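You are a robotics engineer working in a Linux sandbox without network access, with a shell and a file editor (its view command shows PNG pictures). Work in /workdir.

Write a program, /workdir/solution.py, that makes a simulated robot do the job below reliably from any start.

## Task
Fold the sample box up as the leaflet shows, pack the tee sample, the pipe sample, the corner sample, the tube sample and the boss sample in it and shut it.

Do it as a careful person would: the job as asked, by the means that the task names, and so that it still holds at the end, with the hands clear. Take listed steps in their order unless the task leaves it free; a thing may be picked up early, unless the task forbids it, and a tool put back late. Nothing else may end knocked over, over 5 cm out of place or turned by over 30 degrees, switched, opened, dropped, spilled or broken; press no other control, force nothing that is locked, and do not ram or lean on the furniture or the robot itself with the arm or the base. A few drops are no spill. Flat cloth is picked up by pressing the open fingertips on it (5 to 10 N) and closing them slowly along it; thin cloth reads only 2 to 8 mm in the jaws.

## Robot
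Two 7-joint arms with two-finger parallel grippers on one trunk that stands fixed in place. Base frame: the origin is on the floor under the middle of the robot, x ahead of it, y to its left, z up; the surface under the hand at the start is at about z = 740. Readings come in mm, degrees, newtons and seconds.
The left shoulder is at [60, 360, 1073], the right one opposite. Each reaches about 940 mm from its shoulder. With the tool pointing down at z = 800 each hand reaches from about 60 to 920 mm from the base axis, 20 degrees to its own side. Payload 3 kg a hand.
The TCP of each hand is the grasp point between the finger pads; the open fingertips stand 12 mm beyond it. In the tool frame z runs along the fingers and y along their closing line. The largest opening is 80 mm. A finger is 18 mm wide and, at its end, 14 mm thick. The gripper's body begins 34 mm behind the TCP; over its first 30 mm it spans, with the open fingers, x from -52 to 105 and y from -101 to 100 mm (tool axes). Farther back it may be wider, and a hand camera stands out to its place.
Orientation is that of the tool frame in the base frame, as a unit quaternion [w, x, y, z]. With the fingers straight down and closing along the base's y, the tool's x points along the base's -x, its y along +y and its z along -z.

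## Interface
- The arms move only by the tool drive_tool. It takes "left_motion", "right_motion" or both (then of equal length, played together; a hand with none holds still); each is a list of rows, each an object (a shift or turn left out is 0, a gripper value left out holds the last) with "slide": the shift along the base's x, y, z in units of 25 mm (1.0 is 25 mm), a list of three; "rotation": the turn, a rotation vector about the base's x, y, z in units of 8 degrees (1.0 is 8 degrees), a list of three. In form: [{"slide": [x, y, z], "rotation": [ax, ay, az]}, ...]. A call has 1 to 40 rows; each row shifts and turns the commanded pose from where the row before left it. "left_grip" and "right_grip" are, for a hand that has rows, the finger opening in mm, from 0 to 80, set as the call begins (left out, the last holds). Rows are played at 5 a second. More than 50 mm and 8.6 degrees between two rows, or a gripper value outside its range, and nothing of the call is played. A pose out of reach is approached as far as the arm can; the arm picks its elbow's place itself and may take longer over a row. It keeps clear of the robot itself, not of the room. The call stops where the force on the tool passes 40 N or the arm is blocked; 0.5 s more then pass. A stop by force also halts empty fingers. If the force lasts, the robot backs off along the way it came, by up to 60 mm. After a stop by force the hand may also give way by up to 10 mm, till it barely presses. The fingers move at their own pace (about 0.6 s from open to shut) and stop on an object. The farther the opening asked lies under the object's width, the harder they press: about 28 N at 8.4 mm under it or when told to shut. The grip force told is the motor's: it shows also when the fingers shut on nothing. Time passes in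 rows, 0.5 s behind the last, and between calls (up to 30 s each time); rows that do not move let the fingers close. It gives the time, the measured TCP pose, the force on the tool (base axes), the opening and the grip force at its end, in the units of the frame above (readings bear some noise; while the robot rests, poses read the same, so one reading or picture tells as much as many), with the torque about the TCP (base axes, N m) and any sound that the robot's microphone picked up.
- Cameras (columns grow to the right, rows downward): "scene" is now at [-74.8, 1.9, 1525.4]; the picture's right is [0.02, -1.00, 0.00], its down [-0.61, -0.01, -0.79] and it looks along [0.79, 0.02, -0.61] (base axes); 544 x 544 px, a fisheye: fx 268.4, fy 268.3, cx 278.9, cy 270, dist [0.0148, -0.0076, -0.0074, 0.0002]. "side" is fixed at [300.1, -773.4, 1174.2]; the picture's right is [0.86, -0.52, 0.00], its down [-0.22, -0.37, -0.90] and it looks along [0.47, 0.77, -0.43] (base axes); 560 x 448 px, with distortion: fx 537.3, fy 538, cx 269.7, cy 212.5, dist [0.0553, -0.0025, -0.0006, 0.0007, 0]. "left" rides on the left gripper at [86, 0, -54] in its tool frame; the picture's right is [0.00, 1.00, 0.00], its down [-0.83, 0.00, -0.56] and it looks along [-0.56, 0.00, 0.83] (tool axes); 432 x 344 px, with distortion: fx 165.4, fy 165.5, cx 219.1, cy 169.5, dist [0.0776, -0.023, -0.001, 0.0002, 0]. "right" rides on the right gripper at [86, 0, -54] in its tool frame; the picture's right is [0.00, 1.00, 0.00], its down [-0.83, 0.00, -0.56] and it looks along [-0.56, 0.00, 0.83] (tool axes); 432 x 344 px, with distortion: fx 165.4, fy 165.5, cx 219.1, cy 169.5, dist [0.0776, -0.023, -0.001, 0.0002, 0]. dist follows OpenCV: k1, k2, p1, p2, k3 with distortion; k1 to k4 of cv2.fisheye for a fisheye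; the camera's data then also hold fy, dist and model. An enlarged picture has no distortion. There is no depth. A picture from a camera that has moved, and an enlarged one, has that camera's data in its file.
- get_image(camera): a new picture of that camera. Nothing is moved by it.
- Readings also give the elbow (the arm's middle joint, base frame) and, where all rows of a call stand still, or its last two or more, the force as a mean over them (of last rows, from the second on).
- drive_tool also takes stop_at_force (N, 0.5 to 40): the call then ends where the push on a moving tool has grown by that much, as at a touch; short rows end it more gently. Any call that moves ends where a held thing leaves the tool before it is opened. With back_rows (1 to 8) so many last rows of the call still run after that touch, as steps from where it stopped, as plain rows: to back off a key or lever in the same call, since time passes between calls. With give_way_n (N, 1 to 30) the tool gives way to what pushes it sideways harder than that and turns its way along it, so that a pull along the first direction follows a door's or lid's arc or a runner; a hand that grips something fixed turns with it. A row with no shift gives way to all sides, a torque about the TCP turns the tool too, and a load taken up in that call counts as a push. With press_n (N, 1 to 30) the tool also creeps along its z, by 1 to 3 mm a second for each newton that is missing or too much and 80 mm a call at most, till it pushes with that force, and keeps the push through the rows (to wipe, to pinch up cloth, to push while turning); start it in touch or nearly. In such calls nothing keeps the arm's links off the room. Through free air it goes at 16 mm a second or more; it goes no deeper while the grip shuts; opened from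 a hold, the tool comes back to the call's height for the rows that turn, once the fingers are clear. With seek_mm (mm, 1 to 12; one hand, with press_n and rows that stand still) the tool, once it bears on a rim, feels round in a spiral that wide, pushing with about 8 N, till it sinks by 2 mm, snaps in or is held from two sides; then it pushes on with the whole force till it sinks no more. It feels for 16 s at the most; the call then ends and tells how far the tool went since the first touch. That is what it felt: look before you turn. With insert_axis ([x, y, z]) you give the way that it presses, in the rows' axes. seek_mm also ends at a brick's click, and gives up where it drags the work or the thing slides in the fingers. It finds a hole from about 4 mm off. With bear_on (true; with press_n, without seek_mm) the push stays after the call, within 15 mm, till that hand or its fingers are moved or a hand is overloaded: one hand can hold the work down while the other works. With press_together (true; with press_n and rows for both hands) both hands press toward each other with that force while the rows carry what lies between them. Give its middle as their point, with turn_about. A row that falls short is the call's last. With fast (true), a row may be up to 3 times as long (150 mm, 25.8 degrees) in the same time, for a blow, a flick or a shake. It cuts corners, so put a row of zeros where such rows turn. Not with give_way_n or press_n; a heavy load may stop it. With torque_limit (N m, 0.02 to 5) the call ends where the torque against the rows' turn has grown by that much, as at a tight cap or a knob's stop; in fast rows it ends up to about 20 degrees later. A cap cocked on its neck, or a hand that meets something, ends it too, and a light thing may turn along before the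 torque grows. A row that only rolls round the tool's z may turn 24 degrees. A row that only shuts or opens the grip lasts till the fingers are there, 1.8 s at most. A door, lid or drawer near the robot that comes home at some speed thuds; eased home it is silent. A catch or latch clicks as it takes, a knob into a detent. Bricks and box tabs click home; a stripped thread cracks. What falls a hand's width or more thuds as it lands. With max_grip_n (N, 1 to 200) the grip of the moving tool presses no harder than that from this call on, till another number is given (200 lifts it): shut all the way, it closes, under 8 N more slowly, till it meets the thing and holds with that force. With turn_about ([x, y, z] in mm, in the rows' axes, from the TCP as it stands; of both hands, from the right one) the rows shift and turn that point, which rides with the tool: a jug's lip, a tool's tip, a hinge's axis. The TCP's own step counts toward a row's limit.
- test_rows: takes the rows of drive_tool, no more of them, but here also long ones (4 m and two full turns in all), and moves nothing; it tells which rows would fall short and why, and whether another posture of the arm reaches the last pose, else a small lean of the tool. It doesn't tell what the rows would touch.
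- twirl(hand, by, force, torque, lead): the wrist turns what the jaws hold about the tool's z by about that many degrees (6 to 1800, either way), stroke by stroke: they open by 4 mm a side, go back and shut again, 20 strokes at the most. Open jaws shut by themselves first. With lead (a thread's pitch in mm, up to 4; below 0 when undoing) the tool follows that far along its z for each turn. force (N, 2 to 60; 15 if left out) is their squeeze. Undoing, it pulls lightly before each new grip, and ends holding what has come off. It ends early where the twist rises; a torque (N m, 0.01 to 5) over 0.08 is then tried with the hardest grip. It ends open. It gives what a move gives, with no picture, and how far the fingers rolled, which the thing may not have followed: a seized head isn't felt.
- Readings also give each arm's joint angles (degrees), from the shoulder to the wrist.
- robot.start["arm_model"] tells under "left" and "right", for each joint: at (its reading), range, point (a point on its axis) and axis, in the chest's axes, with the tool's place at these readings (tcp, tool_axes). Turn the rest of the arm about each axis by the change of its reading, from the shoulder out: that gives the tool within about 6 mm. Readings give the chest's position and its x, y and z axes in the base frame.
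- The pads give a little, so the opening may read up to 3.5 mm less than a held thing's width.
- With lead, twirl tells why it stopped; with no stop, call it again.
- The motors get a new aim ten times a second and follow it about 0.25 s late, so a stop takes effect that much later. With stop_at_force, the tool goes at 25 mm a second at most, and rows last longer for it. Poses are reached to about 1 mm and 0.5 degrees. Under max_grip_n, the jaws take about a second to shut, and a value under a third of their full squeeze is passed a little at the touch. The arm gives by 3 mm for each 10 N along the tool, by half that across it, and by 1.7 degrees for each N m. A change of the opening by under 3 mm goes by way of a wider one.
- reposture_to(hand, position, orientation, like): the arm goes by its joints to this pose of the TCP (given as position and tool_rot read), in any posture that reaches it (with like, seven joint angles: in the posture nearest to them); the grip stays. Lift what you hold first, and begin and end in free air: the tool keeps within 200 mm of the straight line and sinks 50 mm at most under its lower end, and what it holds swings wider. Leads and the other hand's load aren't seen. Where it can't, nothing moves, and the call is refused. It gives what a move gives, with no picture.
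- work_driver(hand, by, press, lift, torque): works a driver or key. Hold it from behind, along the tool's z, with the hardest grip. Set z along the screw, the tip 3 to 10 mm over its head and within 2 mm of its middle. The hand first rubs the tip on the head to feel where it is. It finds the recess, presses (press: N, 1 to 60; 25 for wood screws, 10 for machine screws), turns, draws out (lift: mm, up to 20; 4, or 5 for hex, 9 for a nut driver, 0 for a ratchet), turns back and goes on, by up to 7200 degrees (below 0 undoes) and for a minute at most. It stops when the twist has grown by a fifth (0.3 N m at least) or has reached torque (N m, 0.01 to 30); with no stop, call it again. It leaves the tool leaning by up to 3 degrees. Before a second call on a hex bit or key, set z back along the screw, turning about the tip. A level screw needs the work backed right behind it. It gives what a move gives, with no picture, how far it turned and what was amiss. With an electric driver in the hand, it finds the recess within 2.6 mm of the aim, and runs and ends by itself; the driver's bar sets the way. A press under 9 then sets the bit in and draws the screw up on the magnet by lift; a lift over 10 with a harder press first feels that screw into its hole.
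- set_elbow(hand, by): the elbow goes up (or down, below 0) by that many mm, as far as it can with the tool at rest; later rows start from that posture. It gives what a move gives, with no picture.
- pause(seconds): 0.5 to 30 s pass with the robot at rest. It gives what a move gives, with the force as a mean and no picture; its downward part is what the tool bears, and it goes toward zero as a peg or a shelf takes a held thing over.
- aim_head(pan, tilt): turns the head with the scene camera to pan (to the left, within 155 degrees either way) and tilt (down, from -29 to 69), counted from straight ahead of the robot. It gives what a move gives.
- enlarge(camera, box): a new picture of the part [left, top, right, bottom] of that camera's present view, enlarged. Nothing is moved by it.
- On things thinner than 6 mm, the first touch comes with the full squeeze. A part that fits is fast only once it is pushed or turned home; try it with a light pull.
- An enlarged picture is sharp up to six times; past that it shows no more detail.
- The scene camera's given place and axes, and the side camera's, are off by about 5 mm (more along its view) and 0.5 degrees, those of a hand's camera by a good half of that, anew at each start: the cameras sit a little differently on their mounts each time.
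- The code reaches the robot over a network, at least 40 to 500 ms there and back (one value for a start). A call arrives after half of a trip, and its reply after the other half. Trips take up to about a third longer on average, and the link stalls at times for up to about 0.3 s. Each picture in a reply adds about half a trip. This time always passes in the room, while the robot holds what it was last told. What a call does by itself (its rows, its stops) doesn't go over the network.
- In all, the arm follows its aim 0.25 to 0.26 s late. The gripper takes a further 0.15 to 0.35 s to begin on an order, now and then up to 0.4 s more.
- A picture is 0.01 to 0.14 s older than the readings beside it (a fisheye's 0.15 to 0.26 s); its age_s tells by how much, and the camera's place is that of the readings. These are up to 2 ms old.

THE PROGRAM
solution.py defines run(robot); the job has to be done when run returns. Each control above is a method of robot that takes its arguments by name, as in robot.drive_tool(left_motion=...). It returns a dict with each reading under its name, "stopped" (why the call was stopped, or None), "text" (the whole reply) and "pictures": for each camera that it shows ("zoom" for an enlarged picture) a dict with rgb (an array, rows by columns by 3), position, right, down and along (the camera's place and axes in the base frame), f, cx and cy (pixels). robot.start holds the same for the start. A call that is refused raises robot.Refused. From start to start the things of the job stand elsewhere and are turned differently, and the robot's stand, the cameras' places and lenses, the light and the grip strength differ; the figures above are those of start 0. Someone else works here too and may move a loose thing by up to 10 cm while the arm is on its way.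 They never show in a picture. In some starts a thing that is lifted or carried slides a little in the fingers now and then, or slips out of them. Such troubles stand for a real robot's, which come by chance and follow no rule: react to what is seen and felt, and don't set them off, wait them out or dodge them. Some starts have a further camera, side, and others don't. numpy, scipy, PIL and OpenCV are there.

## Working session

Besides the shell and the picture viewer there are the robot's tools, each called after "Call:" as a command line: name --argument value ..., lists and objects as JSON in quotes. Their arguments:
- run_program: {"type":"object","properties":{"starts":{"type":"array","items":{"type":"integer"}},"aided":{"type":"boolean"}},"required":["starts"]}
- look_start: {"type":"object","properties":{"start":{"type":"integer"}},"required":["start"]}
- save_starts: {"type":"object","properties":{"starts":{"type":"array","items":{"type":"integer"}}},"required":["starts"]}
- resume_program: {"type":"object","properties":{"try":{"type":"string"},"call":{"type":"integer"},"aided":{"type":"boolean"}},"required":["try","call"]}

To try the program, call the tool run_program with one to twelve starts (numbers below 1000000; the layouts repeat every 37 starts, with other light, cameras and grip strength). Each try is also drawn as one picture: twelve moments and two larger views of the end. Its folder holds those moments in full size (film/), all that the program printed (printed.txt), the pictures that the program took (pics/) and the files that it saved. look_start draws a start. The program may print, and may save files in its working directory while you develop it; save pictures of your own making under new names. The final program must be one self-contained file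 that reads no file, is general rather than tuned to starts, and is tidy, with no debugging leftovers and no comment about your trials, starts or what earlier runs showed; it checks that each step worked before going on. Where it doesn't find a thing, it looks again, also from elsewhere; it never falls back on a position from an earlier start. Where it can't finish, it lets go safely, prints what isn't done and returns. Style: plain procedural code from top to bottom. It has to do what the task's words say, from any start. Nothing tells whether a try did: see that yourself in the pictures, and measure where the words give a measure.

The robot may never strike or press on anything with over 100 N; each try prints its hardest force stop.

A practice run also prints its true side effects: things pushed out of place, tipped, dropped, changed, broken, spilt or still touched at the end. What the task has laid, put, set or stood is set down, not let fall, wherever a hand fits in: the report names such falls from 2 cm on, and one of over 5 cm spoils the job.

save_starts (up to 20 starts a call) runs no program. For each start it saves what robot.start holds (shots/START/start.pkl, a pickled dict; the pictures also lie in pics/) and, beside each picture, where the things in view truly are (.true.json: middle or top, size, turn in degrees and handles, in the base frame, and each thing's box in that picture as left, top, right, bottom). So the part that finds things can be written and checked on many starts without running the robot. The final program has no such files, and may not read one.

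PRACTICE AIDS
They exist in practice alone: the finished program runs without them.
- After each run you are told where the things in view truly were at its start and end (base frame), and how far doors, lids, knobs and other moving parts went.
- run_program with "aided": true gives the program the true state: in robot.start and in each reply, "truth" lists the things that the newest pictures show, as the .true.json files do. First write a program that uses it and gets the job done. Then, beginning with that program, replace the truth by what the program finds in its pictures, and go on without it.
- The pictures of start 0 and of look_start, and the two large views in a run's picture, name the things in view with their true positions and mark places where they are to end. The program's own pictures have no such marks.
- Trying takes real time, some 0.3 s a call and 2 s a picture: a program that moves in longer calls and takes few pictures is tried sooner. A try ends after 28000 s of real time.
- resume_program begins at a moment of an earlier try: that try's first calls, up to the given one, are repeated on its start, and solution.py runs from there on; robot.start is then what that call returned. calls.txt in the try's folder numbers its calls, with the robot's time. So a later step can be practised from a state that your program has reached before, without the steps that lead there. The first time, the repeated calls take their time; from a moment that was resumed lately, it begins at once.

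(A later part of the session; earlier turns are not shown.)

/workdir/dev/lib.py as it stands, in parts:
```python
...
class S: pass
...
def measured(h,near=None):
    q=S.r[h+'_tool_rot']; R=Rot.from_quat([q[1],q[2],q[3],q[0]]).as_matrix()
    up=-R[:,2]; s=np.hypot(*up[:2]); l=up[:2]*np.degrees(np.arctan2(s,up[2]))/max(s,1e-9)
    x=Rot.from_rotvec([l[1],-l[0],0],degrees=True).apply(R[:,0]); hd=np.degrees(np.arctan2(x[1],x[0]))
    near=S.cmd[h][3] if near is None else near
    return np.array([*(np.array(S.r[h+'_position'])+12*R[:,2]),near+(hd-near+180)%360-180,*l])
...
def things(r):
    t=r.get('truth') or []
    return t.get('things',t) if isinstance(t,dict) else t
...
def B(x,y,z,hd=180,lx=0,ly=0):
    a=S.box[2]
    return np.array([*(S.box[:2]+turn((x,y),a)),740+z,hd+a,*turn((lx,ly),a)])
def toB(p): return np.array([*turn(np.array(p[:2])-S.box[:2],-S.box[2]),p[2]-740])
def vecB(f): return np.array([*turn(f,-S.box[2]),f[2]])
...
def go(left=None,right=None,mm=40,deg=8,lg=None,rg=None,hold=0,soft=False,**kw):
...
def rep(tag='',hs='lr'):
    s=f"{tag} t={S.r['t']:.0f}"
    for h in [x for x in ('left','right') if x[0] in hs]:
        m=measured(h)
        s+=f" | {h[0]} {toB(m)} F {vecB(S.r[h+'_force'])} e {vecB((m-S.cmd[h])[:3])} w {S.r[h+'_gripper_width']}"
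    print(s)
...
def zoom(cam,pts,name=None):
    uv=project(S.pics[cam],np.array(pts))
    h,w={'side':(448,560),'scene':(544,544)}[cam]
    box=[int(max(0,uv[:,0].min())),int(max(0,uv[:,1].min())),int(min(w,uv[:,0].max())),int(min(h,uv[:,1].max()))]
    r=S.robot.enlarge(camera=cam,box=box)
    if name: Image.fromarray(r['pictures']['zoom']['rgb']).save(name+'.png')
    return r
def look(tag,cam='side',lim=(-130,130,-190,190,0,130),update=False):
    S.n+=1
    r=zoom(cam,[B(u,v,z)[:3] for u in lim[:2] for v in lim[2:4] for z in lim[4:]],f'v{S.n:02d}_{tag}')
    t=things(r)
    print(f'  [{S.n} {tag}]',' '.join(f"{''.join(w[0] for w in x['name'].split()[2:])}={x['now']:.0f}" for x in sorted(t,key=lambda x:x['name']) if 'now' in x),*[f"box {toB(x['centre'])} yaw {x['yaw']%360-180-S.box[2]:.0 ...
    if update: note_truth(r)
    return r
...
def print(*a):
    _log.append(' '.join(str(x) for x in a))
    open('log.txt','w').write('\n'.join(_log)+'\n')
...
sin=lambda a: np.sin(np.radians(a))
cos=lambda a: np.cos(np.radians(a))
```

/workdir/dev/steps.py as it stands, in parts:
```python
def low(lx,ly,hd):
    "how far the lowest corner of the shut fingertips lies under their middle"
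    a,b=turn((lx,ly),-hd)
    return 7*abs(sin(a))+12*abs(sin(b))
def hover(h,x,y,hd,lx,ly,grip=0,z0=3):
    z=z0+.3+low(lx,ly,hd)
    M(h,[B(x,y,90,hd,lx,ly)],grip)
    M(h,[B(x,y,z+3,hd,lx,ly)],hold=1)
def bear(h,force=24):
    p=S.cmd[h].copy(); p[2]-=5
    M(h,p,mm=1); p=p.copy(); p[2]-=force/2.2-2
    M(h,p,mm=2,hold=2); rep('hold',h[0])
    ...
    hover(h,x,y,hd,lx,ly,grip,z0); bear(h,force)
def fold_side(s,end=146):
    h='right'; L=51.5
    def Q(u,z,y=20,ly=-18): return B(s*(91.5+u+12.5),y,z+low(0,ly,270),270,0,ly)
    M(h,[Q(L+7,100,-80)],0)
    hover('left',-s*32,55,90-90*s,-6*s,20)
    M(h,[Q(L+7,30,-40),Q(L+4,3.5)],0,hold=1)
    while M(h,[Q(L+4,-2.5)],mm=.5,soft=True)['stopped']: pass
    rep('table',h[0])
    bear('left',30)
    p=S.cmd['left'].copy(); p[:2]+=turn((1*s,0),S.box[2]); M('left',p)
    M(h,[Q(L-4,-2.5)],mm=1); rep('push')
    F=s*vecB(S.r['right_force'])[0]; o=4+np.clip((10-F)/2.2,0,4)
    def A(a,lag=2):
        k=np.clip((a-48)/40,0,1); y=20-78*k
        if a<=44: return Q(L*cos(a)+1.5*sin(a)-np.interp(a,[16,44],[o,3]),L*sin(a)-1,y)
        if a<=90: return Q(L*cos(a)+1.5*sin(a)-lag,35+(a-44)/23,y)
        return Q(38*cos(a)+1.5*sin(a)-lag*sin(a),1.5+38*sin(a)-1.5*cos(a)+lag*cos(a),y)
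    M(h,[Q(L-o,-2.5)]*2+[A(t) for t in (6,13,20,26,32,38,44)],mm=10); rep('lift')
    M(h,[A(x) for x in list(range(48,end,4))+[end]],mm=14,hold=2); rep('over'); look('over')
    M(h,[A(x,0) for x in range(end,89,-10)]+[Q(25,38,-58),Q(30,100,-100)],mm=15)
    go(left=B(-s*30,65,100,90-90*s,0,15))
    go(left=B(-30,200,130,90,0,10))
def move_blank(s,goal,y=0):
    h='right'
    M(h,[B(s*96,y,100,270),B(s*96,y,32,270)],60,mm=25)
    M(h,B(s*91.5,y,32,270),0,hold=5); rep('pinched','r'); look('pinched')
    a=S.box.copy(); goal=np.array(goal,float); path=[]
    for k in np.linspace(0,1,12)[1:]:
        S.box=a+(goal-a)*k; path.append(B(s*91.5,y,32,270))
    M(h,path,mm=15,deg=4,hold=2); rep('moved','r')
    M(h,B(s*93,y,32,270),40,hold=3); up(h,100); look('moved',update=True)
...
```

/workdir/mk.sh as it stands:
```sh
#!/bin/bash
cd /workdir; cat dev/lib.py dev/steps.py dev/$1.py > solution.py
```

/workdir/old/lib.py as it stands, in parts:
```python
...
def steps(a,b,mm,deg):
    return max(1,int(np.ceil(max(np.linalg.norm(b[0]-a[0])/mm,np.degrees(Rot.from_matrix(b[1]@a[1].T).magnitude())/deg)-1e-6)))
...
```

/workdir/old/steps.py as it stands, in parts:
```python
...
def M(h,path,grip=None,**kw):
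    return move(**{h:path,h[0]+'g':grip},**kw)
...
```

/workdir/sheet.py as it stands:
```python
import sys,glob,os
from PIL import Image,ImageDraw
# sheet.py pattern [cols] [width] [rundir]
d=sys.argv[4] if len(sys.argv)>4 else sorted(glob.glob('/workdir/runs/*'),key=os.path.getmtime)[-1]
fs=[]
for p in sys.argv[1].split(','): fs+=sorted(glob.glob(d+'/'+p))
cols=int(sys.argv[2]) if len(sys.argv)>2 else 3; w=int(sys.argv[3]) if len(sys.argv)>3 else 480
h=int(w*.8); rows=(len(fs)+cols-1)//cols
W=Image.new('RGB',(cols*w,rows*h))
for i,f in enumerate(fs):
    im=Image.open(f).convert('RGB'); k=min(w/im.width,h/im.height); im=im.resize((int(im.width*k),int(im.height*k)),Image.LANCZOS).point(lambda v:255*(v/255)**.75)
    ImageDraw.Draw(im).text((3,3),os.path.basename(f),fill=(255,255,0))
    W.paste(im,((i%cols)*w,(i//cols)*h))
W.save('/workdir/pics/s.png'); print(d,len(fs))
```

Call:
run_program --starts '[10,29]' --aided true

```text
start 10: the program ran to its end; ended at 73 s after 33 calls; force stops 1, the hardest at 40 N; side effects: sample box is still touched; picture: runs/019_start10/film.png
truly, at the start (base frame, mm): sample box middle [580.0, -180.0, 741.0], turned -178.0 degrees; tee sample middle [473.0, 99.0, 755.0], turned 21.0 degrees; sample box inside top [580.0, -182.0, 743.0], turned -178.0 degrees; pipe sample middle [426.0, 270.0, 755.0], turned 73.0 degrees; corner sample middle [703.0, 52.0, 755.0], turned 73.0 degrees; tube sample middle [616.0, 116.0, 755.0], turned -82.0 degrees; boss sample middle [539.0, 154.0, 754.0], turned 12.0 degrees; sample box right side middle [463.0, -185.0, 741.0], turned to 0.0 degrees (shut 90.0, open 0.0); sample box right back ear middle [468.0, -292.0, 741.0], turned to 0.0 degrees (shut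 90.0, open 0.0); sample box right front ear middle [458.0, -78.0, 741.0], turned to -0.0 degrees (shut 90.0, open 0.0); sample box back wall middle [584.0, -288.0, 741.0], turned to -0.0 degrees (shut 90.0, open 0.0); sample box front wall middle [575.0, -73.0, 741.0], turned to -0.0 degrees (shut 90.0, open 0.0); sample box wall top middle [574.0, -44.0, 741.0], turned to -0.0 degrees (shut 90.0, open 0.0); sample box inner wall middle [573.0, -16.0, 741.0], turned to -0.0 degrees (shut 90.0, open 0.0); sample box left side middle [697.0, -175.0, 741.0], turned to 0.0 degrees (shut 90.0, open 0.0); sample box right lid wing middle [482.0, -397.0, 741.0], turned to 0.0 degrees (shut 90.0, open 0.0)
truly, at the end (base frame, mm): sample box middle [584.0, -178.0, 741.0], turned -178.0 degrees; tee sample middle [473.0, 99.0, 755.0], turned 21.0 degrees; sample box inside top [584.0, -180.0, 743.0], turned -178.0 degrees; pipe sample middle [426.0, 270.0, 755.0], turned 73.0 degrees; corner sample middle [703.0, 52.0, 755.0], turned 73.0 degrees; tube sample middle [616.0, 116.0, 755.0], turned -82.0 degrees; boss sample middle [539.0, 154.0, 754.0], turned 12.0 degrees; sample box right side middle [466.0, -182.0, 742.0], turned to 0.8 degrees (shut 90.0, open 0.0); sample box front wall middle [580.0, -71.0, 742.0], turned to 0.1 degrees (shut 90.0, open 0.0); sample box wall top middle [579.0, -42.0, 742.0], turned to 0.0 degrees (shut 90.0, open 0.0); sample box left front ear middle [696.0, -67.0, 748.0], turned to 0.0 degrees (shut 90.0, open 0.0); sample box right front ear middle [463.0, -75.0, 742.0], turned to 0.0 degrees (shut 90.0, open 0.0); sample box left side middle [700.0, -175.0, 748.0], turned to 15.6 degrees (shut 90.0, open 0.0); sample box inner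 wall middle [578.0, -14.0, 742.0], turned to 0.0 degrees (shut 90.0, open 0.0); sample box right back ear middle [470.0, -289.0, 742.0], turned to 0.0 degrees (shut 90.0, open 0.0); sample box back wall middle [587.0, -286.0, 741.0], turned to 0.0 degrees (shut 90.0, open 0.0)
truly, parts that move: sample box right side turns from 90 (shut) to 0 (open) degrees: 0 at the start, 0 to 0.8 on the way, 0.8 at the end; sample box right back ear turns from 90 (shut) to 0 (open) degrees: 0 at the start, 0 to 0 on the way, 0 at the end; sample box right front ear turns from 90 (shut) to 0 (open) degrees: -0 at the start, -0 to -0 on the way, 0 at the end; sample box back wall turns from 90 (shut) to 0 (open) degrees: -0 at the start, -0 to -0 on the way, 0 at the end; sample box front wall turns from 90 (shut) to 0 (open) degrees: -0 at the start, -0 to 0.1 on the way, 0.1 at the end; sample box wall top turns from 90 (shut) to 0 (open) degrees: -0 at the start, -0 to -0 on the way, 0 at the end; sample box inner wall turns from 90 (shut) to 0 (open) degrees: -0 at the start, -0 to -0 on the way, 0 at the end; sample box left side turns from 90 (shut) to 0 (open) degrees: 0 at the start, 0 to 40.8 on the way, 15.6 at the end

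start 29: the program ran to its end; ended at 73 s after 33 calls; force stops 1, the hardest at 40 N; side effects: sample box is still touched; picture: runs/019_start29/film.png
truly, at the start (base frame, mm): sample box middle [620.0, -215.0, 741.0], turned 171.0 degrees; tee sample middle [785.0, 103.0, 755.0], turned -44.0 degrees; sample box inside top [619.0, -217.0, 743.0], turned 171.0 degrees; pipe sample middle [651.0, 98.0, 755.0], turned 74.0 degrees; corner sample middle [717.0, 198.0, 755.0], turned 1.0 degrees; tube sample middle [496.0, 219.0, 755.0], turned 68.0 degrees; boss sample middle [483.0, 128.0, 754.0], turned 120.0 degrees; sample box back wall middle [602.0, -321.0, 741.0], turned to -0.0 degrees (shut 90.0, open 0.0); sample box left back ear middle [717.0, -340.0, 741.0], turned to 0.0 degrees (shut 90.0, open 0.0); sample box left side middle [735.0, -234.0, 741.0], turned to 0.0 degrees (shut 90.0, open 0.0); sample box lid middle [585.0, -421.0, 741.0], turned to 0.0 degrees (shut 90.0, open 0.0); sample box right back ear middle [487.0, -301.0, 741.0], turned to 0.0 degrees (shut 90.0, open 0.0); sample box right side middle [504.0, -196.0, 741.0], turned to 0.0 degrees (shut 90.0, open 0.0); sample box front wall middle [637.0, -109.0, 741.0], turned to -0.0 degrees (shut 90.0, open 0.0); sample box left lid wing middle [690.0, -442.0, 741.0], turned to 0.0 degrees (shut 90.0, open 0.0); sample box left front ear middle [753.0, -128.0, 741.0], turned to -0.0 degrees (shut 90.0, open 0.0)
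truly, at the end (base frame, mm): sample box middle [620.0, -219.0, 741.0], turned 168.0 degrees; tee sample middle [785.0, 103.0, 755.0], turned -44.0 degrees; sample box inside top [620.0, -221.0, 743.0], turned 168.0 degrees; pipe sample middle [651.0, 98.0, 755.0], turned 74.0 degrees; corner sample middle [717.0, 198.0, 755.0], turned 1.0 degrees; tube sample middle [496.0, 219.0, 755.0], turned 68.0 degrees; boss sample middle [483.0, 128.0, 754.0], turned 120.0 degrees; sample box right side middle [506.0, -195.0, 742.0], turned to 0.1 degrees (shut 90.0, open 0.0); sample box front wall middle [643.0, -114.0, 742.0], turned to 0.1 degrees (shut 90.0, open 0.0); sample box wall top middle [649.0, -86.0, 742.0], turned to -0.0 degrees (shut 90.0, open 0.0); sample box left front ear middle [756.0, -138.0, 749.0], turned to 0.0 degrees (shut 90.0, open 0.0); sample box right front ear middle [528.0, -89.0, 742.0], turned to 0.1 degrees (shut 90.0, open 0.0); sample box left side middle [734.0, -243.0, 750.0], turned to 18.3 degrees (shut 90.0, open 0.0); sample box inner wall middle [655.0, -58.0, 742.0], turned to -0.0 degrees (shut 90.0, open 0.0); sample box right back ear middle [484.0, -299.0, 742.0], turned to 0.0 degrees (shut 90.0, open 0.0); sample box back wall middle [598.0, -324.0, 741.0], turned to -0.0 degrees (shut 90.0, open 0.0)
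truly, parts that move: sample box back wall turns from 90 (shut) to 0 (open) degrees: -0 at the start, -0 to 0.1 on the way, -0 at the end; sample box left back ear turns from 90 (shut) to 0 (open) degrees: 0 at the start, 0 to 0 on the way, 0 at the end; sample box left side turns from 90 (shut) to 0 (open) degrees: 0 at the start, 0 to 44.2 on the way, 18.3 at the end; sample box lid turns from 90 (shut) to 0 (open) degrees: 0 at the start, 0 to 0 on the way, 0 at the end; sample box right back ear turns from 90 (shut) to 0 (open) degrees: 0 at the start, 0 to 0 on the way, 0 at the end; sample box right side turns from 90 (shut) to 0 (open) degrees: 0 at the start, 0 to 0.1 on the way, 0.1 at the end; sample box front wall turns from 90 (shut) to 0 (open) degrees: -0 at the start, -0 to 0.1 on the way, 0.1 at the end; sample box left lid wing turns from 90 (shut) to 0 (open) degrees: 0 at the start, 0 to 0 on the way, 0 at the end
```

```bash
cd /workdir && cat runs/019_start10/log.txt runs/019_start29/log.txt; python3 sheet.py 'v*.png' 3 450 runs/019_start10
```

```text
table t=15 | r [159.8  21.    3. ] F [ 1.7 -0.8  5. ] e [0.3 1.  3.3] w 0.0
hold t=19 | l [-32.9  54.5   5.7] F [-4.5  2.4 21.4] e [-0.9 -0.5 11.2] w 0.0
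push t=22 | l [-32.9  54.4   5.6] F [-6.3  5.6 22.1] e [-1.9 -0.6 11.1] w 0.0 | r [155.1  19.8   3.3] F [9.  0.9 2. ] e [ 3.6 -0.2  3.6] w 0.0
lift t=25 | l [-32.9  54.4   5.6] F [-6.4  5.6 20.7] e [-1.9 -0.6 11.1] w 0.0 | r [141.2  19.2  37.8] F [ 6.4 -0.2  1.2] e [ 2.1 -0.8  0.8] w 0.0
over t=31 | l [-32.8  54.4   5.6] F [-6.6  5.4 22. ] e [-1.8 -0.6 11.1] w 0.0 | r [ 72.1 -57.3  25.7] F [-0.2  0.1  0.6] e [-0.1  0.7  1.2] w 0.0
  [1 over] bw=0 fw=0 iw=-0 lbe=0 lfe=0 ls=16 rfe=0 rs=0 wt=-0 box [-1.  0.  1.] yaw 0 tilt 0
  [2 far] bw=-0 fw=0 iw=-0 lbe=0 llw=-0 ls=16 l=0 rfe=0 wt=-0 box [-1.  1.  2.] yaw 0 tilt 0
pinched t=47 | r [92.2  0.7 31.4] F [-0.1 -0.6 -0.2] e [ 0.7  0.7 -0.6] w 0.3
  [3 pinched] bw=-0 fw=0 iw=-0 lbe=0 lfe=0 ls=16 rfe=0 rs=0 wt=-0 box [0. 0. 2.] yaw 0 tilt 0
moved t=51 | r [90.5  0.9 31.3] F [-0.8  1.  -0.5] e [-1.   0.9 -0.7] w 0.3
  [4 moved] bw=-0 fw=0 iw=-0 lbe=0 ls=16 rbe=0 rfe=0 rs=0 wt=-0 box [79. 51.  2.] yaw 2 tilt 0
table t=66 | r [-159.8   20.1    2.9] F [-1.9 -1.8  7.1] e [-0.3  0.1  3.2] w 0.3
hold t=70 | l [31.  55.4  5.6] F [-9.7  5.6 22.4] e [-1.   0.4 11.1] w 0.0
  stopped: stopped in row 5 (right hand): the force on the tool passed its limit at 40 N (the reading
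ABORT stopped
  [5 abort] bw=0 fw=0 iw=0 lfe=0 ls=16 rbe=0 rfe=0 rs=1 wt=0 box [5.  0.8 1. ] yaw 0 tilt 0
table t=15 | r [159.7  20.3   3.1] F [-1.7  0.3  4.3] e [0.2 0.3 3.4] w 0.3
hold t=19 | l [-30.9  55.4   5.6] F [-7.3  4.7 19. ] e [ 1.1  0.4 11.1] w 0.0
push t=23 | l [-30.7  55.3   5.6] F [-10.3   6.8  21.5] e [ 0.3  0.3 11.1] w 0.0 | r [155.8  19.4   3.1] F [ 9.5 -0.9  1.7] e [ 4.3 -0.6  3.4] w 0.3
lift t=25 | l [-30.7  55.2   5.6] F [-10.4   7.1  21.7] e [ 0.3  0.2 11.1] w 0.0 | r [141.4  18.6  38.8] F [ 7.  -0.7 -0.9] e [ 2.3 -1.4  1.8] w 0.3
over t=32 | l [-30.3  54.4   5.4] F [-6.6  2.5 19.9] e [ 0.7 -0.6 10.9] w 0.0 | r [ 71.6 -57.8  25.9] F [-0.7  0.2 -0.4] e [-0.6  0.2  1.4] w 0.3
  [1 over] bw=0 fw=0 iw=-0 lbe=0 lfe=0 ls=18 rfe=0 rs=0 wt=-0 box [-2.3 -4.4  1. ] yaw -3 tilt 0
  [2 far] bw=-0 fw=0 iw=-0 lbe=0 llw=0 ls=18 l=0 rfe=0 wt=-0 box [-3.5 -3.6  2. ] yaw -3 tilt 0
pinched t=47 | r [92.   0.6 34. ] F [ 0.7 -0.1  0.7] e [0.5 0.6 2. ] w 0.1
  [3 pinched] bw=-0 fw=0 iw=-0 lbe=0 lfe=0 ls=18 rfe=0 rs=0 wt=-0 box [0. 0. 2.] yaw 0 tilt 0
moved t=51 | r [92.   0.2 32.8] F [-0.1 -0.4  0.7] e [0.5 0.2 0.8] w 0.1
  [4 moved] bw=-0 fw=0 iw=-0 lbe=0 ls=18 rbe=0 rfe=0 rs=0 wt=-0 box [116.  12.   2.] yaw -12 tilt 0
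table t=66 | r [-158.8   20.5    2.9] F [-1.4 -0.2  9.4] e [0.7 0.5 3.2] w 0.0
hold t=70 | l [32.7 54.8  5.5] F [-9.   3.  19.9] e [ 0.7 -0.2 11. ] w 0.0
  stopped: stopped in row 5 (right hand): the force on the tool passed its limit at 40 N (the reading
ABORT stopped
  [5 abort] bw=-0 fw=0 iw=-0 lfe=0 ls=18 rbe=0 rfe=0 rs=0 wt=-0 box [ 4.1 -0.1  1. ] yaw 0 tilt 0
runs/019_start10 5
```

View /workdir/pics/s.png

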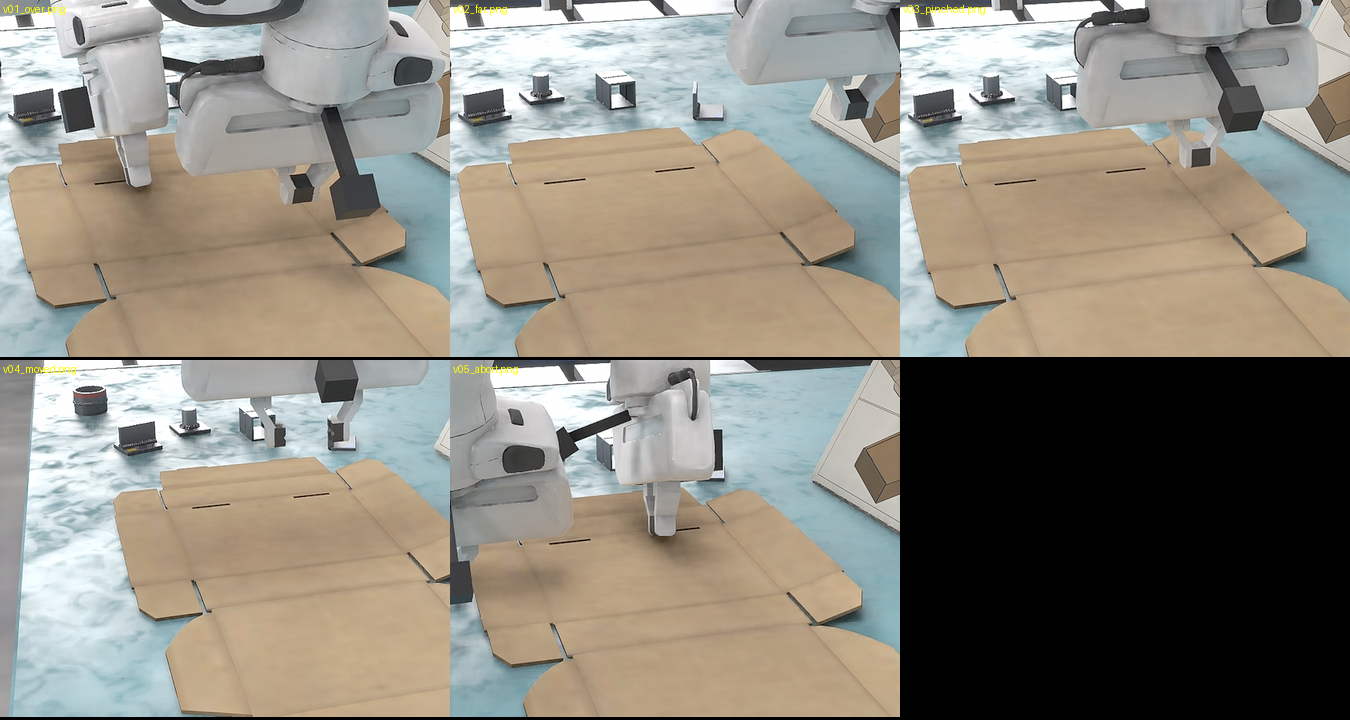

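```bash
cd /workdir && cat old/e3.py | head -60; python3 - <<'E'
s=open('dev/steps.py').read()
a=s.index('def fold_side'); b=s.index("def move_blank")
s=s[:a]+'''def fold_side(s,end=146):
    h='right'; L=51.5
    def Q(u,z,y=15,ly=-14): return B(s*(91.5+u+12.5),y,z+low(0,ly,270),270,0,ly)
    M(h,[Q(L+7,100,-80)],0)
    hover('left',-s*32,55,90-90*s,-6*s,20)
    M(h,[Q(L+7,30,-40),Q(L+4,3.5)],0,hold=1)
    M(h,Q(L+4,3.5),hold=8,press_n=4,soft=True); rep('table',h[0]); z=toB(measured(h))[2]-low(0,-14,270)
    S.cmd[h]=Q(L+4,z)
    bear('left',30)
    M(h,[Q(L-4,z)],mm=1,press_n=4,hold=1); rep('push'); S.cmd[h]=Q(L-4,-2)
    F=s*vecB(S.r['right_force'])[0]; o=4+np.clip((10-F)/2.2,0,4)
    def A(a): return Q(L*cos(a)+1.5*sin(a)-np.interp(a,[16,44],[o,3]),L*sin(a)-1)
    M(h,[Q(L-o,-2)]*2+[A(t) for t in (6,13,20,26,32,38,44)],mm=10); rep('lift')
    M(h,[Q(L+4,34),Q(L+4,10)],hold=1); look('stage1'); S.cmd[h]=measured(h)
    def A(a,lag=2):
        k=np.clip((a-48)/40,0,1); y=15-73*k
        if a<=90: return Q(L*cos(a)*np.interp(a,[50,90],[1,.8])+1.5*sin(a)-lag,np.interp(a,[15,50,90],[3,27,38]),y)
        return Q(38*cos(a)+1.5*sin(a)-lag*sin(a),1.5+38*sin(a)-1.5*cos(a)+lag*cos(a),y)
    M(h,[Q(L+2,3)]+[A(x) for x in range(15,91,5)],mm=14); rep('90'); look('90')
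    M(h,[A(x) for x in list(range(95,end,5))+[end]],mm=14,hold=2); rep('over'); look('over')
    M(h,[A(x,0) for x in range(end,89,-10)]+[Q(25,38,-58),Q(30,100,-100)],mm=15)
    go(left=B(-s*30,65,100,90-90*s,0,15))
    go(left=B(-30,200,130,90,0,10))
'''+s[b:]
open('dev/steps.py','w').write(s)
E
./mk.sh e7
```

```text
def run(robot):
    init(robot)
    RL=frame([0,-1,0],[0,.5,-.866])
    R=frame([0,1,0])
    move(left=P([55,-60,60],RL),right=P([-170,30,60],R),lg=0,rg=0)
    move(left=P([55,-60,12],RL),hold=1)
    move(left=P([55,-60,6],RL),mm=1)
    move(left=P([55,-60,-4],RL),mm=2,hold=2); rep('down')
    L=51.5; lim=(-170,-30,-140,140,0,70)
    def Q(u,z): return P([u-12.5,30,z],R)
    move(right=[Q(-150,30),Q(-147,3)],hold=1)
    move(right=[Q(-147,0),Q(-139.5,0)],mm=1,hold=2); rep('push')
    move(right=[Q(-139.5+L*(1-np.cos(t)),L*np.sin(t)) for t in np.radians(np.arange(4,53,4))],mm=5)
    move(right=[Q(-150,30),Q(-150,10),Q(-137,10)])
    def A(a):
        t=np.radians(a)
        return Q(-91.5-1.5*np.sin(t)-(L if t<np.pi/2 else 40)*np.cos(t),1.5+min(L*np.sin(t)-12,40*np.sin(t))-(1.5*np.cos(t) if a>90 else 0))
    a0=25
    for a in (90,120,140,155,170,178):
        move(right=[A(x) for x in list(range(a0,a,5))+[a]],mm=8,hold=5); rep(f'a{a}','r'); look(f'a{a}',lim=lim)
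        move(right=[A(x) for x in range(a,24,-10)]+[A(25)],mm=12); look(f'rel{a}',lim=lim)
    robot.pause(seconds=20); look('wait',lim=lim)
```

Call:
run_program --starts '[10]' --aided true

```text
start 10: the program ran to its end; ended at 149 s after 70 calls; force stops 0; side effects: none; picture: runs/020_start10/film.png
truly, at the start (base frame, mm): sample box middle [580.0, -180.0, 741.0], turned -178.0 degrees; tee sample middle [473.0, 99.0, 755.0], turned 21.0 degrees; sample box inside top [580.0, -182.0, 743.0], turned -178.0 degrees; pipe sample middle [426.0, 270.0, 755.0], turned 73.0 degrees; corner sample middle [703.0, 52.0, 755.0], turned 73.0 degrees; tube sample middle [616.0, 116.0, 755.0], turned -82.0 degrees; boss sample middle [539.0, 154.0, 754.0], turned 12.0 degrees; sample box right side middle [463.0, -185.0, 741.0], turned to 0.0 degrees (shut 90.0, open 0.0); sample box right back ear middle [468.0, -292.0, 741.0], turned to 0.0 degrees (shut 90.0, open 0.0); sample box right front ear middle [458.0, -78.0, 741.0], turned to -0.0 degrees (shut 90.0, open 0.0); sample box back wall middle [584.0, -288.0, 741.0], turned to -0.0 degrees (shut 90.0, open 0.0); sample box front wall middle [575.0, -73.0, 741.0], turned to -0.0 degrees (shut 90.0, open 0.0); sample box wall top middle [574.0, -44.0, 741.0], turned to -0.0 degrees (shut 90.0, open 0.0); sample box inner wall middle [573.0, -16.0, 741.0], turned to -0.0 degrees (shut 90.0, open 0.0); sample box left side middle [697.0, -175.0, 741.0], turned to 0.0 degrees (shut 90.0, open 0.0); sample box right lid wing middle [482.0, -397.0, 741.0], turned to 0.0 degrees (shut 90.0, open 0.0)
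truly, at the end (base frame, mm): sample box middle [562.0, -191.0, 742.0], turned 170.0 degrees; tee sample middle [473.0, 99.0, 755.0], turned 21.0 degrees; sample box inside top [562.0, -193.0, 743.0], turned 170.0 degrees; pipe sample middle [426.0, 270.0, 755.0], turned 73.0 degrees; corner sample middle [703.0, 52.0, 755.0], turned 73.0 degrees; tube sample middle [616.0, 116.0, 755.0], turned -82.0 degrees; boss sample middle [539.0, 154.0, 754.0], turned 12.0 degrees; sample box back wall middle [543.0, -297.0, 742.0], turned to -0.0 degrees (shut 90.0, open 0.0); sample box right back ear middle [428.0, -275.0, 745.0], turned to 0.0 degrees (shut 90.0, open 0.0); sample box inner wall middle [591.0, -29.0, 741.0], turned to 0.0 degrees (shut 90.0, open 0.0); sample box wall top middle [586.0, -57.0, 741.0], turned to -0.0 degrees (shut 90.0, open 0.0); sample box front wall middle [581.0, -86.0, 742.0], turned to -0.0 degrees (shut 90.0, open 0.0); sample box right side middle [447.0, -170.0, 745.0], turned to 6.9 degrees (shut 90.0, open 0.0); sample box lid middle [525.0, -397.0, 741.0], turned to 0.0 degrees (shut 90.0, open 0.0); sample box left front ear middle [695.0, -106.0, 751.0], turned to 0.0 degrees (shut 90.0, open 0.0); sample box right lid wing middle [419.0, -381.0, 742.0], turned to 0.1 degrees (shut 90.0, open 0.0)
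truly, parts that move: sample box right side turns from 90 (shut) to 0 (open) degrees: 0 at the start, 0 to 6.9 on the way, 6.9 at the end; sample box right back ear turns from 90 (shut) to 0 (open) degrees: 0 at the start, 0 to 0 on the way, 0 at the end; sample box right front ear turns from 90 (shut) to 0 (open) degrees: -0 at the start, -0 to 0.2 on the way, 0.1 at the end; sample box back wall turns from 90 (shut) to 0 (open) degrees: -0 at the start, -0 to -0 on the way, -0 at the end; sample box front wall turns from 90 (shut) to 0 (open) degrees: -0 at the start, -0 to 0.5 on the way, -0 at the end; sample box wall top turns from 90 (shut) to 0 (open) degrees: -0 at the start, -0 to -0 on the way, -0 at the end; sample box inner wall turns from 90 (shut) to 0 (open) degrees: -0 at the start, -0 to -0 on the way, 0 at the end; sample box left side turns from 90 (shut) to 0 (open) degrees: 0 at the start, 0 to 41.7 on the way, 21.4 at the end
```

```bash
cd /workdir && cat > last.sh <<'E'
#!/bin/bash
# last.sh [cols] [width] : log and contact sheet of the newest run
d=$(ls -dt /workdir/runs/* | head -1); cat $d/log.txt; python3 /workdir/sheet.py 'v*.png' ${1:-4} ${2:-400} $d
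E
chmod +x last.sh; ./last.sh
```

```text
table t=14 | r [159.7  14.2   2.4] F [-2.8  1.1  4.6] e [0. 0. 0.] w 0.0
hold t=19 | l [-32.4  54.7   5.9] F [-3.8  2.5 22.5] e [-0.4 -0.3 11.4] w 0.0
push t=21 | l [-32.4  54.7   5.8] F [-4.5  2.6 20.5] e [-0.4 -0.3 11.3] w 0.0 | r [155.1  14.7   2.7] F [8.8 0.2 3.9] e [0. 0. 0.] w 0.0
lift t=24 | l [-32.4  54.7   5.8] F [-4.2  2.1 20.6] e [-0.4 -0.3 11.3] w 0.0 | r [141.2  14.   36.9] F [ 8.  -2.3  1.1] e [ 2.1 -1.   0.4] w 0.0
  [1 stage1] bw=0 fw=0 iw=-0 lbe=0 lfe=0 ls=16 rfe=0 rs=0 wt=-0 box [-1.  0.  1.] yaw 0 tilt 0
90 t=30 | l [-33.   52.2   6. ] F [-3.5 -4.  20. ] e [-1.  -2.8 11.5] w 0.0 | r [103.1 -57.6  37.4] F [ 0.2 -0.4 -0.4] e [-0.4  0.4 -2.3] w 0.0
  [2 90] bw=0 fw=0 iw=-0 lbe=0 lfe=0 ls=22 rfe=0 rs=0 wt=-0 box [-28.4 -11.    1. ] yaw -18 tilt 0
over t=34 | l [-33.   52.2   5.9] F [-2.4 -3.  19.4] e [-1.  -2.8 11.4] w 0.0 | r [ 72.8 -58.6  22.1] F [ 0.5 -0.1 -0.1] e [ 0.6 -0.6 -1.9] w 0.0
  [3 over] bw=0 fw=0 iw=-0 lbe=0 lfe=0 ls=22 rfe=0 rs=0 wt=-0 box [-28.4 -11.    1. ] yaw -18 tilt 0
  [4 far] fw=0 iw=-0 lbe=0 lfe=0 llw=0 ls=22 rfe=0 wt=-0 box [-28.2  -6.    1. ] yaw -18 tilt 0
pinched t=48 | r [90.4  0.  31.8] F [ 0.2 -0.6  0.2] e [-1.1  0.  -0.2] w 0.0
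  [5 pinched] bw=0 fw=0 iw=-0 lbe=0 lfe=0 ls=22 rfe=0 rs=0 wt=-0 box [0. 0. 1.] yaw 0 tilt 0
moved t=52 | r [92.5  0.6 29.2] F [ 1.1 -0.1 -0.6] e [ 1.   0.6 -2.8] w 0.0
  [6 moved] bw=0 fw=0 iw=-0 lbe=0 lfe=0 ls=22 rfe=0 rs=0 wt=-0 box [52. 43.  1.] yaw -16 tilt 0
table t=67 | r [-160.8   14.     2.5] F [-0.1  0.3  4.9] e [0. 0. 0.] w 0.3
hold t=71 | l [31.8 54.3  5.6] F [-6.8  2.7 20.6] e [-0.2 -0.7 11.1] w 0.0
push t=74 | l [31.8 54.3  5.6] F [-6.2  2.6 19.7] e [-0.2 -0.7 11.1] w 0.0 | r [-154.    13.7    2.3] F [-2.4 -1.9  1. ] e [0. 0. 0.] w 0.3
lift t=76 | l [32.9 54.   5.5] F [-2.6  2.2 18.8] e [ 0.9 -1.  11. ] w 0.0 | r [-139.9   15.1   38.9] F [0.2 0.2 0.4] e [-0.8  0.1  2.4] w 0.3
  [7 stage1] bw=0 fw=0 iw=-0 lfe=0 ls=22 rbe=0 rfe=0 rs=0 wt=-0 box [ 3.4 -1.1  1. ] yaw 1 tilt 0
90 t=83 | l [36.5 54.5  6. ] F [ 4.2 -0.7 16.4] e [ 4.5 -0.5 11.5] w 0.0 | r [-103.5  -56.7   39.6] F [-0.3 -0.7 -0.3] e [-0.   1.3 -0.1] w 0.3
  [8 90] bw=-0 fw=0 iw=-0 lfe=0 ls=22 rbe=0 rfe=0 rs=7 wt=-0 box [14.4 -3.1  1. ] yaw 5 tilt 0
over t=87 | l [36.2 54.6  6. ] F [ 5.  -0.  16.4] e [ 4.2 -0.4 11.5] w 0.0 | r [-72.5 -57.2  23.6] F [-1.3 -0.2  0.3] e [-0.3  0.8 -0.5] w 0.3
  [9 over] bw=0 fw=0 iw=-0 lfe=0 ls=22 rbe=0 rfe=0 rs=7 wt=-0 box [13.5 -3.4  1. ] yaw 5 tilt 0
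  [10 near] bw=-0 fw=0 iw=-0 lfe=0 rbe=0 rfe=0 rlw=0 rs=7 wt=-0 box [10.7 -1.1  2. ] yaw 6 tilt 0
hold t=104 | l [ -1.3 170.    5.8] F [-7.4  1.  19.9] e [-1.3  0.   9.4] w 0.0
ear t=110 | r [  90.8 -119.1   29.3] F [-0.9  0.3  1.1] e [-0.7  1.1 -0.7] w 0.0
twist t=117 | l [ -1.  170.    5.8] F [-6.   0.3 19.8] e [-1.  -0.   9.4] w 0.0 | r [ 68.1 -42.8  29.1] F [-0.8 -0.2  0.6] e [ 0.7  1.  -0.9] w 0.0
   torque [-0.02, -0.03, -0.04]
  [11 twist] bw=0 fw=-0 iw=0 lbe=-0 lfe=0 llw=0 ls=21 rfe=0 wt=-0 box [0. 0. 2.] yaw 0 tilt 0
  [12 ear] bw=0 fw=-0 iw=0 lbe=-0 lfe=0 ls=21 l=-0 rfe=0 wt=-0 box [0. 0. 2.] yaw 0 tilt 0
ear t=133 | r [ -91.9 -118.1   27.6] F [ 0.   1.1 -0.3] e [-0.4  2.1 -2.4] w 0.0
twist t=140 | l [ -0.7 169.9   5.8] F [-6.5  0.5 19.9] e [-0.7 -0.1  9.4] w 0.0 | r [-66.3 -41.6  30. ] F [-0.2  0.3 -0.1] e [1.1 2.2 0. ] w 0.0
   torque [-0.01, -0.01, -0.01]
  [13 twist] bw=0 fw=-0 iw=0 lfe=0 rbe=0 rfe=0 rlw=0 rs=7 wt=-0 box [ 0.2 -1.   2. ] yaw 0 tilt 0
  [14 ear] bw=0 fw=-0 iw=0 lfe=0 l=-0 rbe=0 rfe=0 rs=7 wt=-0 box [ 0.2 -1.   2. ] yaw 0 tilt 0
  [15 end] bw=-0 fw=-0 iw=0 lfe=0 l=0 rbe=0 rlw=0 rs=7 wt=-0 box [-0.2  1.   2. ] yaw 0 tilt 0
/workdir/runs/020_start10 15
```

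View /workdir/pics/s.png

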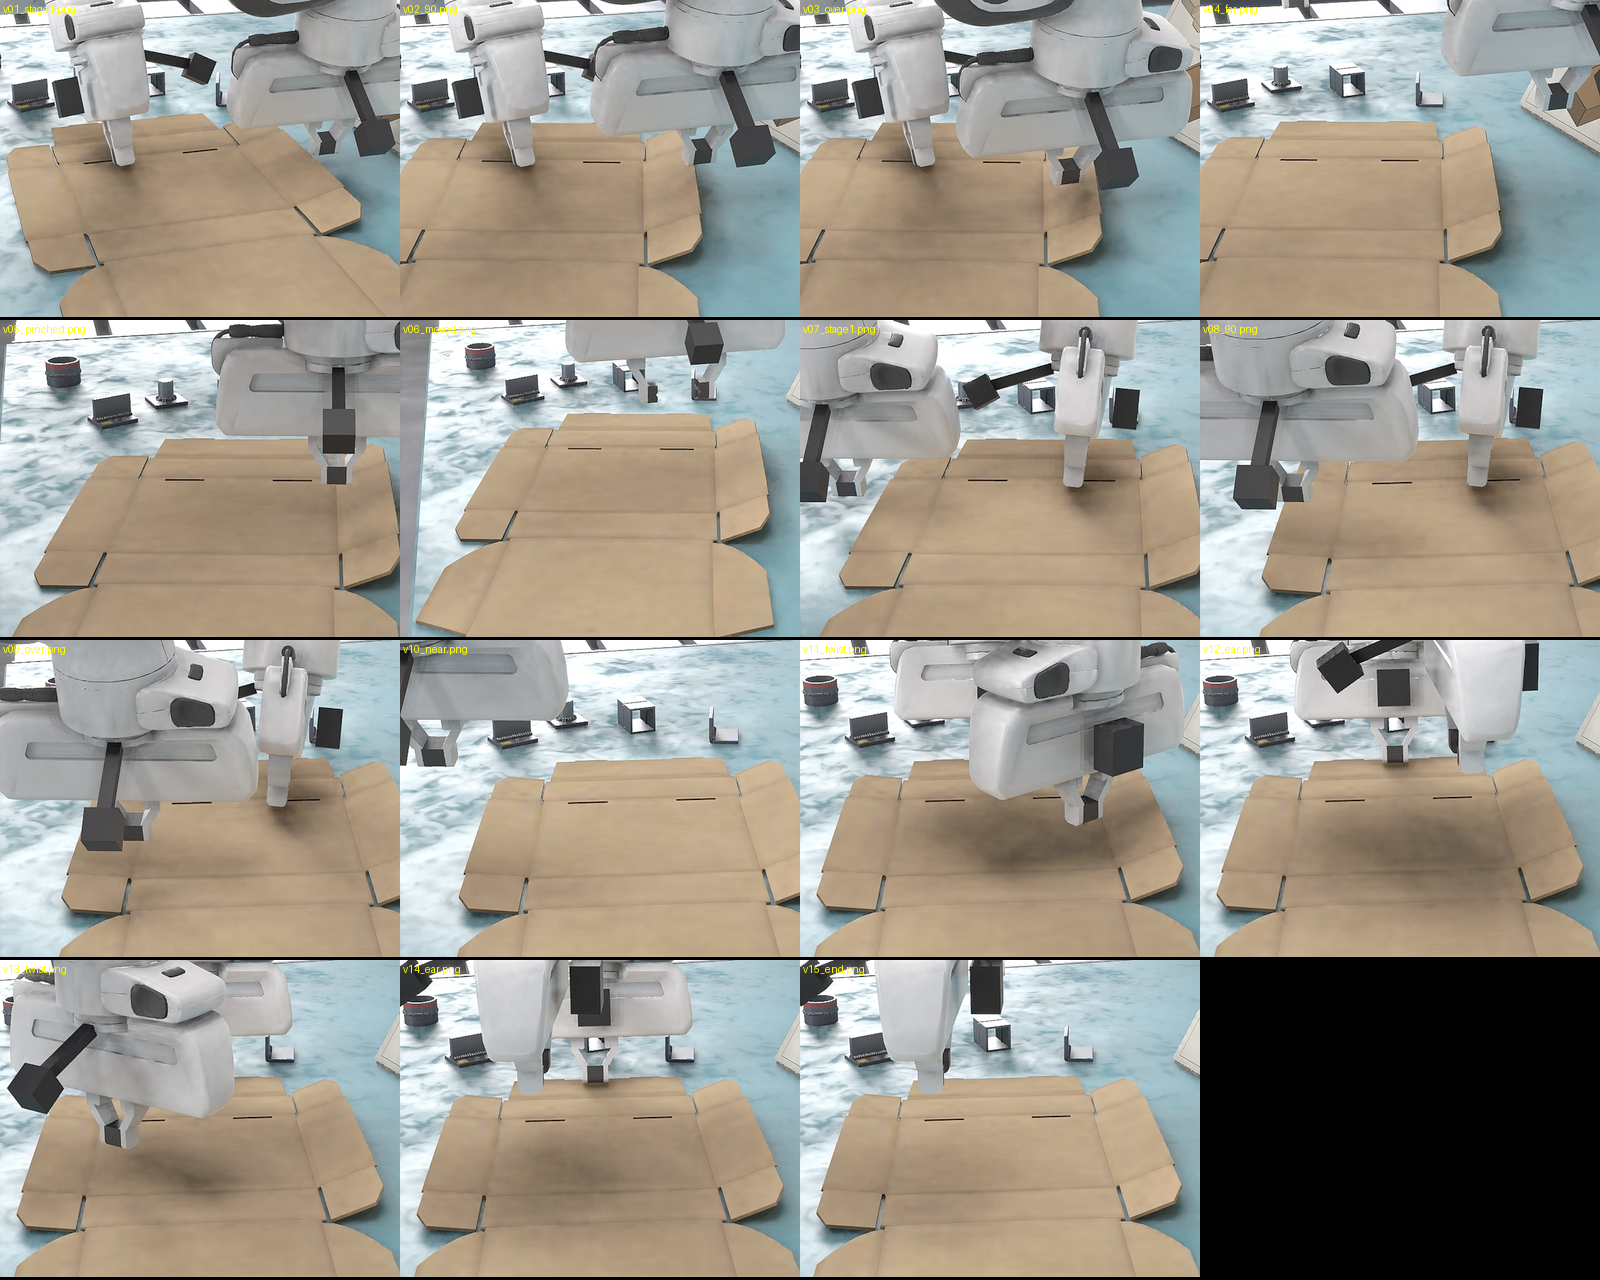

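```bash
cd /workdir && head -16 runs/020_start10/calls.txt | cut -c1-150; cat > dev/e9.py <<'E'
def ang(name,cam='side'):
    r=zoom(cam,[B(u,v,z)[:3] for u in (-140,140) for v in (-120,120) for z in (0,60)])
    t={x['name'].replace('sample box ',''):x for x in things(r)}
    return t.get(name,{}).get('now'),toB(t['sample box']['centre'])[:2],round(t['sample box']['yaw']%360-180-S.box[2])
def main():
    h='right'; L=51.5; s=1
    S.box=np.array([579.,-180,2]); S.cmd['left']=B(-32,55,-5.5,0,-6,20)
    for lx,z0 in ((0,3),(0,9),(15,1.5)):
        def Q(u,z,y=15,ly=-14): return B(s*(91.5+u+12.5*cos(lx)),y,z+low(lx,ly,270),270,lx,ly)
        M(h,[Q(L+6,10),Q(L+5,z0)],hold=1)
        a0=ang('left side')[0]; print('lean',lx,'z0',z0,'rest',a0)
        for a in (a0,a0+3,a0+6,a0+9,a0+12,a0+15):
            M(h,Q(L*cos(a)-1-(a>a0)*1.5,z0+L*(sin(a)-sin(a0))),mm=2,hold=1); rep(f' a{a:.0f} {ang("left side")}','r')
        M(h,Q(L+6,15))
E
./mk.sh e9
```

```text
1 3.1 s drive_tool
2 8.4 s drive_tool
3 9.8 s drive_tool
4 11.8 s drive_tool
5 14.4 s drive_tool
6 16.2 s drive_tool
7 18.6 s drive_tool
8 21.1 s drive_tool
9 23.7 s drive_tool
10 25.0 s drive_tool
11 25.2 s enlarge
12 29.8 s drive_tool
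13 30.0 s enlarge
14 34.0 s drive_tool
15 34.2 s enlarge
16 38.0 s drive_tool
```

Call:
resume_program --try "runs/020_start10" --call 11 --aided true

```text
start 10: the program ran to its end; ended at 68 s after 46 calls; force stops 0; side effects: sample box is still touched; picture: runs/021_start10/film.png
truly, at the start (base frame, mm): sample box middle [580.0, -180.0, 741.0], turned -178.0 degrees; tee sample middle [473.0, 99.0, 755.0], turned 21.0 degrees; sample box inside top [580.0, -182.0, 743.0], turned -178.0 degrees; pipe sample middle [426.0, 270.0, 755.0], turned 73.0 degrees; corner sample middle [703.0, 52.0, 755.0], turned 73.0 degrees; tube sample middle [616.0, 116.0, 755.0], turned -82.0 degrees; boss sample middle [539.0, 154.0, 754.0], turned 12.0 degrees; sample box right side middle [463.0, -185.0, 741.0], turned to 0.0 degrees (shut 90.0, open 0.0); sample box right back ear middle [468.0, -292.0, 741.0], turned to 0.0 degrees (shut 90.0, open 0.0); sample box right front ear middle [458.0, -78.0, 741.0], turned to -0.0 degrees (shut 90.0, open 0.0); sample box back wall middle [584.0, -288.0, 741.0], turned to -0.0 degrees (shut 90.0, open 0.0); sample box front wall middle [575.0, -73.0, 741.0], turned to -0.0 degrees (shut 90.0, open 0.0); sample box wall top middle [574.0, -44.0, 741.0], turned to -0.0 degrees (shut 90.0, open 0.0); sample box inner wall middle [573.0, -16.0, 741.0], turned to -0.0 degrees (shut 90.0, open 0.0); sample box left side middle [697.0, -175.0, 741.0], turned to 0.0 degrees (shut 90.0, open 0.0); sample box right lid wing middle [482.0, -397.0, 741.0], turned to 0.0 degrees (shut 90.0, open 0.0)
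truly, at the end (base frame, mm): sample box middle [579.0, -181.0, 741.0], turned -178.0 degrees; tee sample middle [473.0, 99.0, 755.0], turned 21.0 degrees; sample box inside top [579.0, -182.0, 743.0], turned -178.0 degrees; pipe sample middle [426.0, 270.0, 755.0], turned 73.0 degrees; corner sample middle [703.0, 52.0, 755.0], turned 73.0 degrees; tube sample middle [616.0, 116.0, 755.0], turned -82.0 degrees; boss sample middle [539.0, 154.0, 754.0], turned 12.0 degrees; sample box left side middle [695.0, -177.0, 749.0], turned to 17.4 degrees (shut 90.0, open 0.0); sample box front wall middle [576.0, -74.0, 742.0], turned to 0.0 degrees (shut 90.0, open 0.0); sample box wall top middle [575.0, -45.0, 742.0], turned to -0.0 degrees (shut 90.0, open 0.0); sample box right front ear middle [459.0, -77.0, 742.0], turned to 0.0 degrees (shut 90.0, open 0.0); sample box right side middle [462.0, -184.0, 741.0], turned to 0.0 degrees (shut 90.0, open 0.0); sample box left front ear middle [691.0, -70.0, 749.0], turned to 0.0 degrees (shut 90.0, open 0.0); sample box inner wall middle [574.0, -16.0, 742.0], turned to -0.0 degrees (shut 90.0, open 0.0); sample box left back ear middle [698.0, -284.0, 749.0], turned to -0.0 degrees (shut 90.0, open 0.0); sample box back wall middle [582.0, -288.0, 742.0], turned to 0.0 degrees (shut 90.0, open 0.0)
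truly, parts that move: sample box right side turns from 90 (shut) to 0 (open) degrees: 0 at the start, 0 to 0 on the way, 0 at the end; sample box right back ear turns from 90 (shut) to 0 (open) degrees: 0 at the start, 0 to 0 on the way, 0 at the end; sample box right front ear turns from 90 (shut) to 0 (open) degrees: -0 at the start, -0 to -0 on the way, 0 at the end; sample box back wall turns from 90 (shut) to 0 (open) degrees: -0 at the start, -0 to -0 on the way, 0 at the end; sample box front wall turns from 90 (shut) to 0 (open) degrees: -0 at the start, -0 to -0 on the way, 0 at the end; sample box wall top turns from 90 (shut) to 0 (open) degrees: -0 at the start, -0 to -0 on the way, -0 at the end; sample box inner wall turns from 90 (shut) to 0 (open) degrees: -0 at the start, -0 to -0 on the way, -0 at the end; sample box left side turns from 90 (shut) to 0 (open) degrees: 0 at the start, 0 to 42.6 on the way, 17.4 at the end
```

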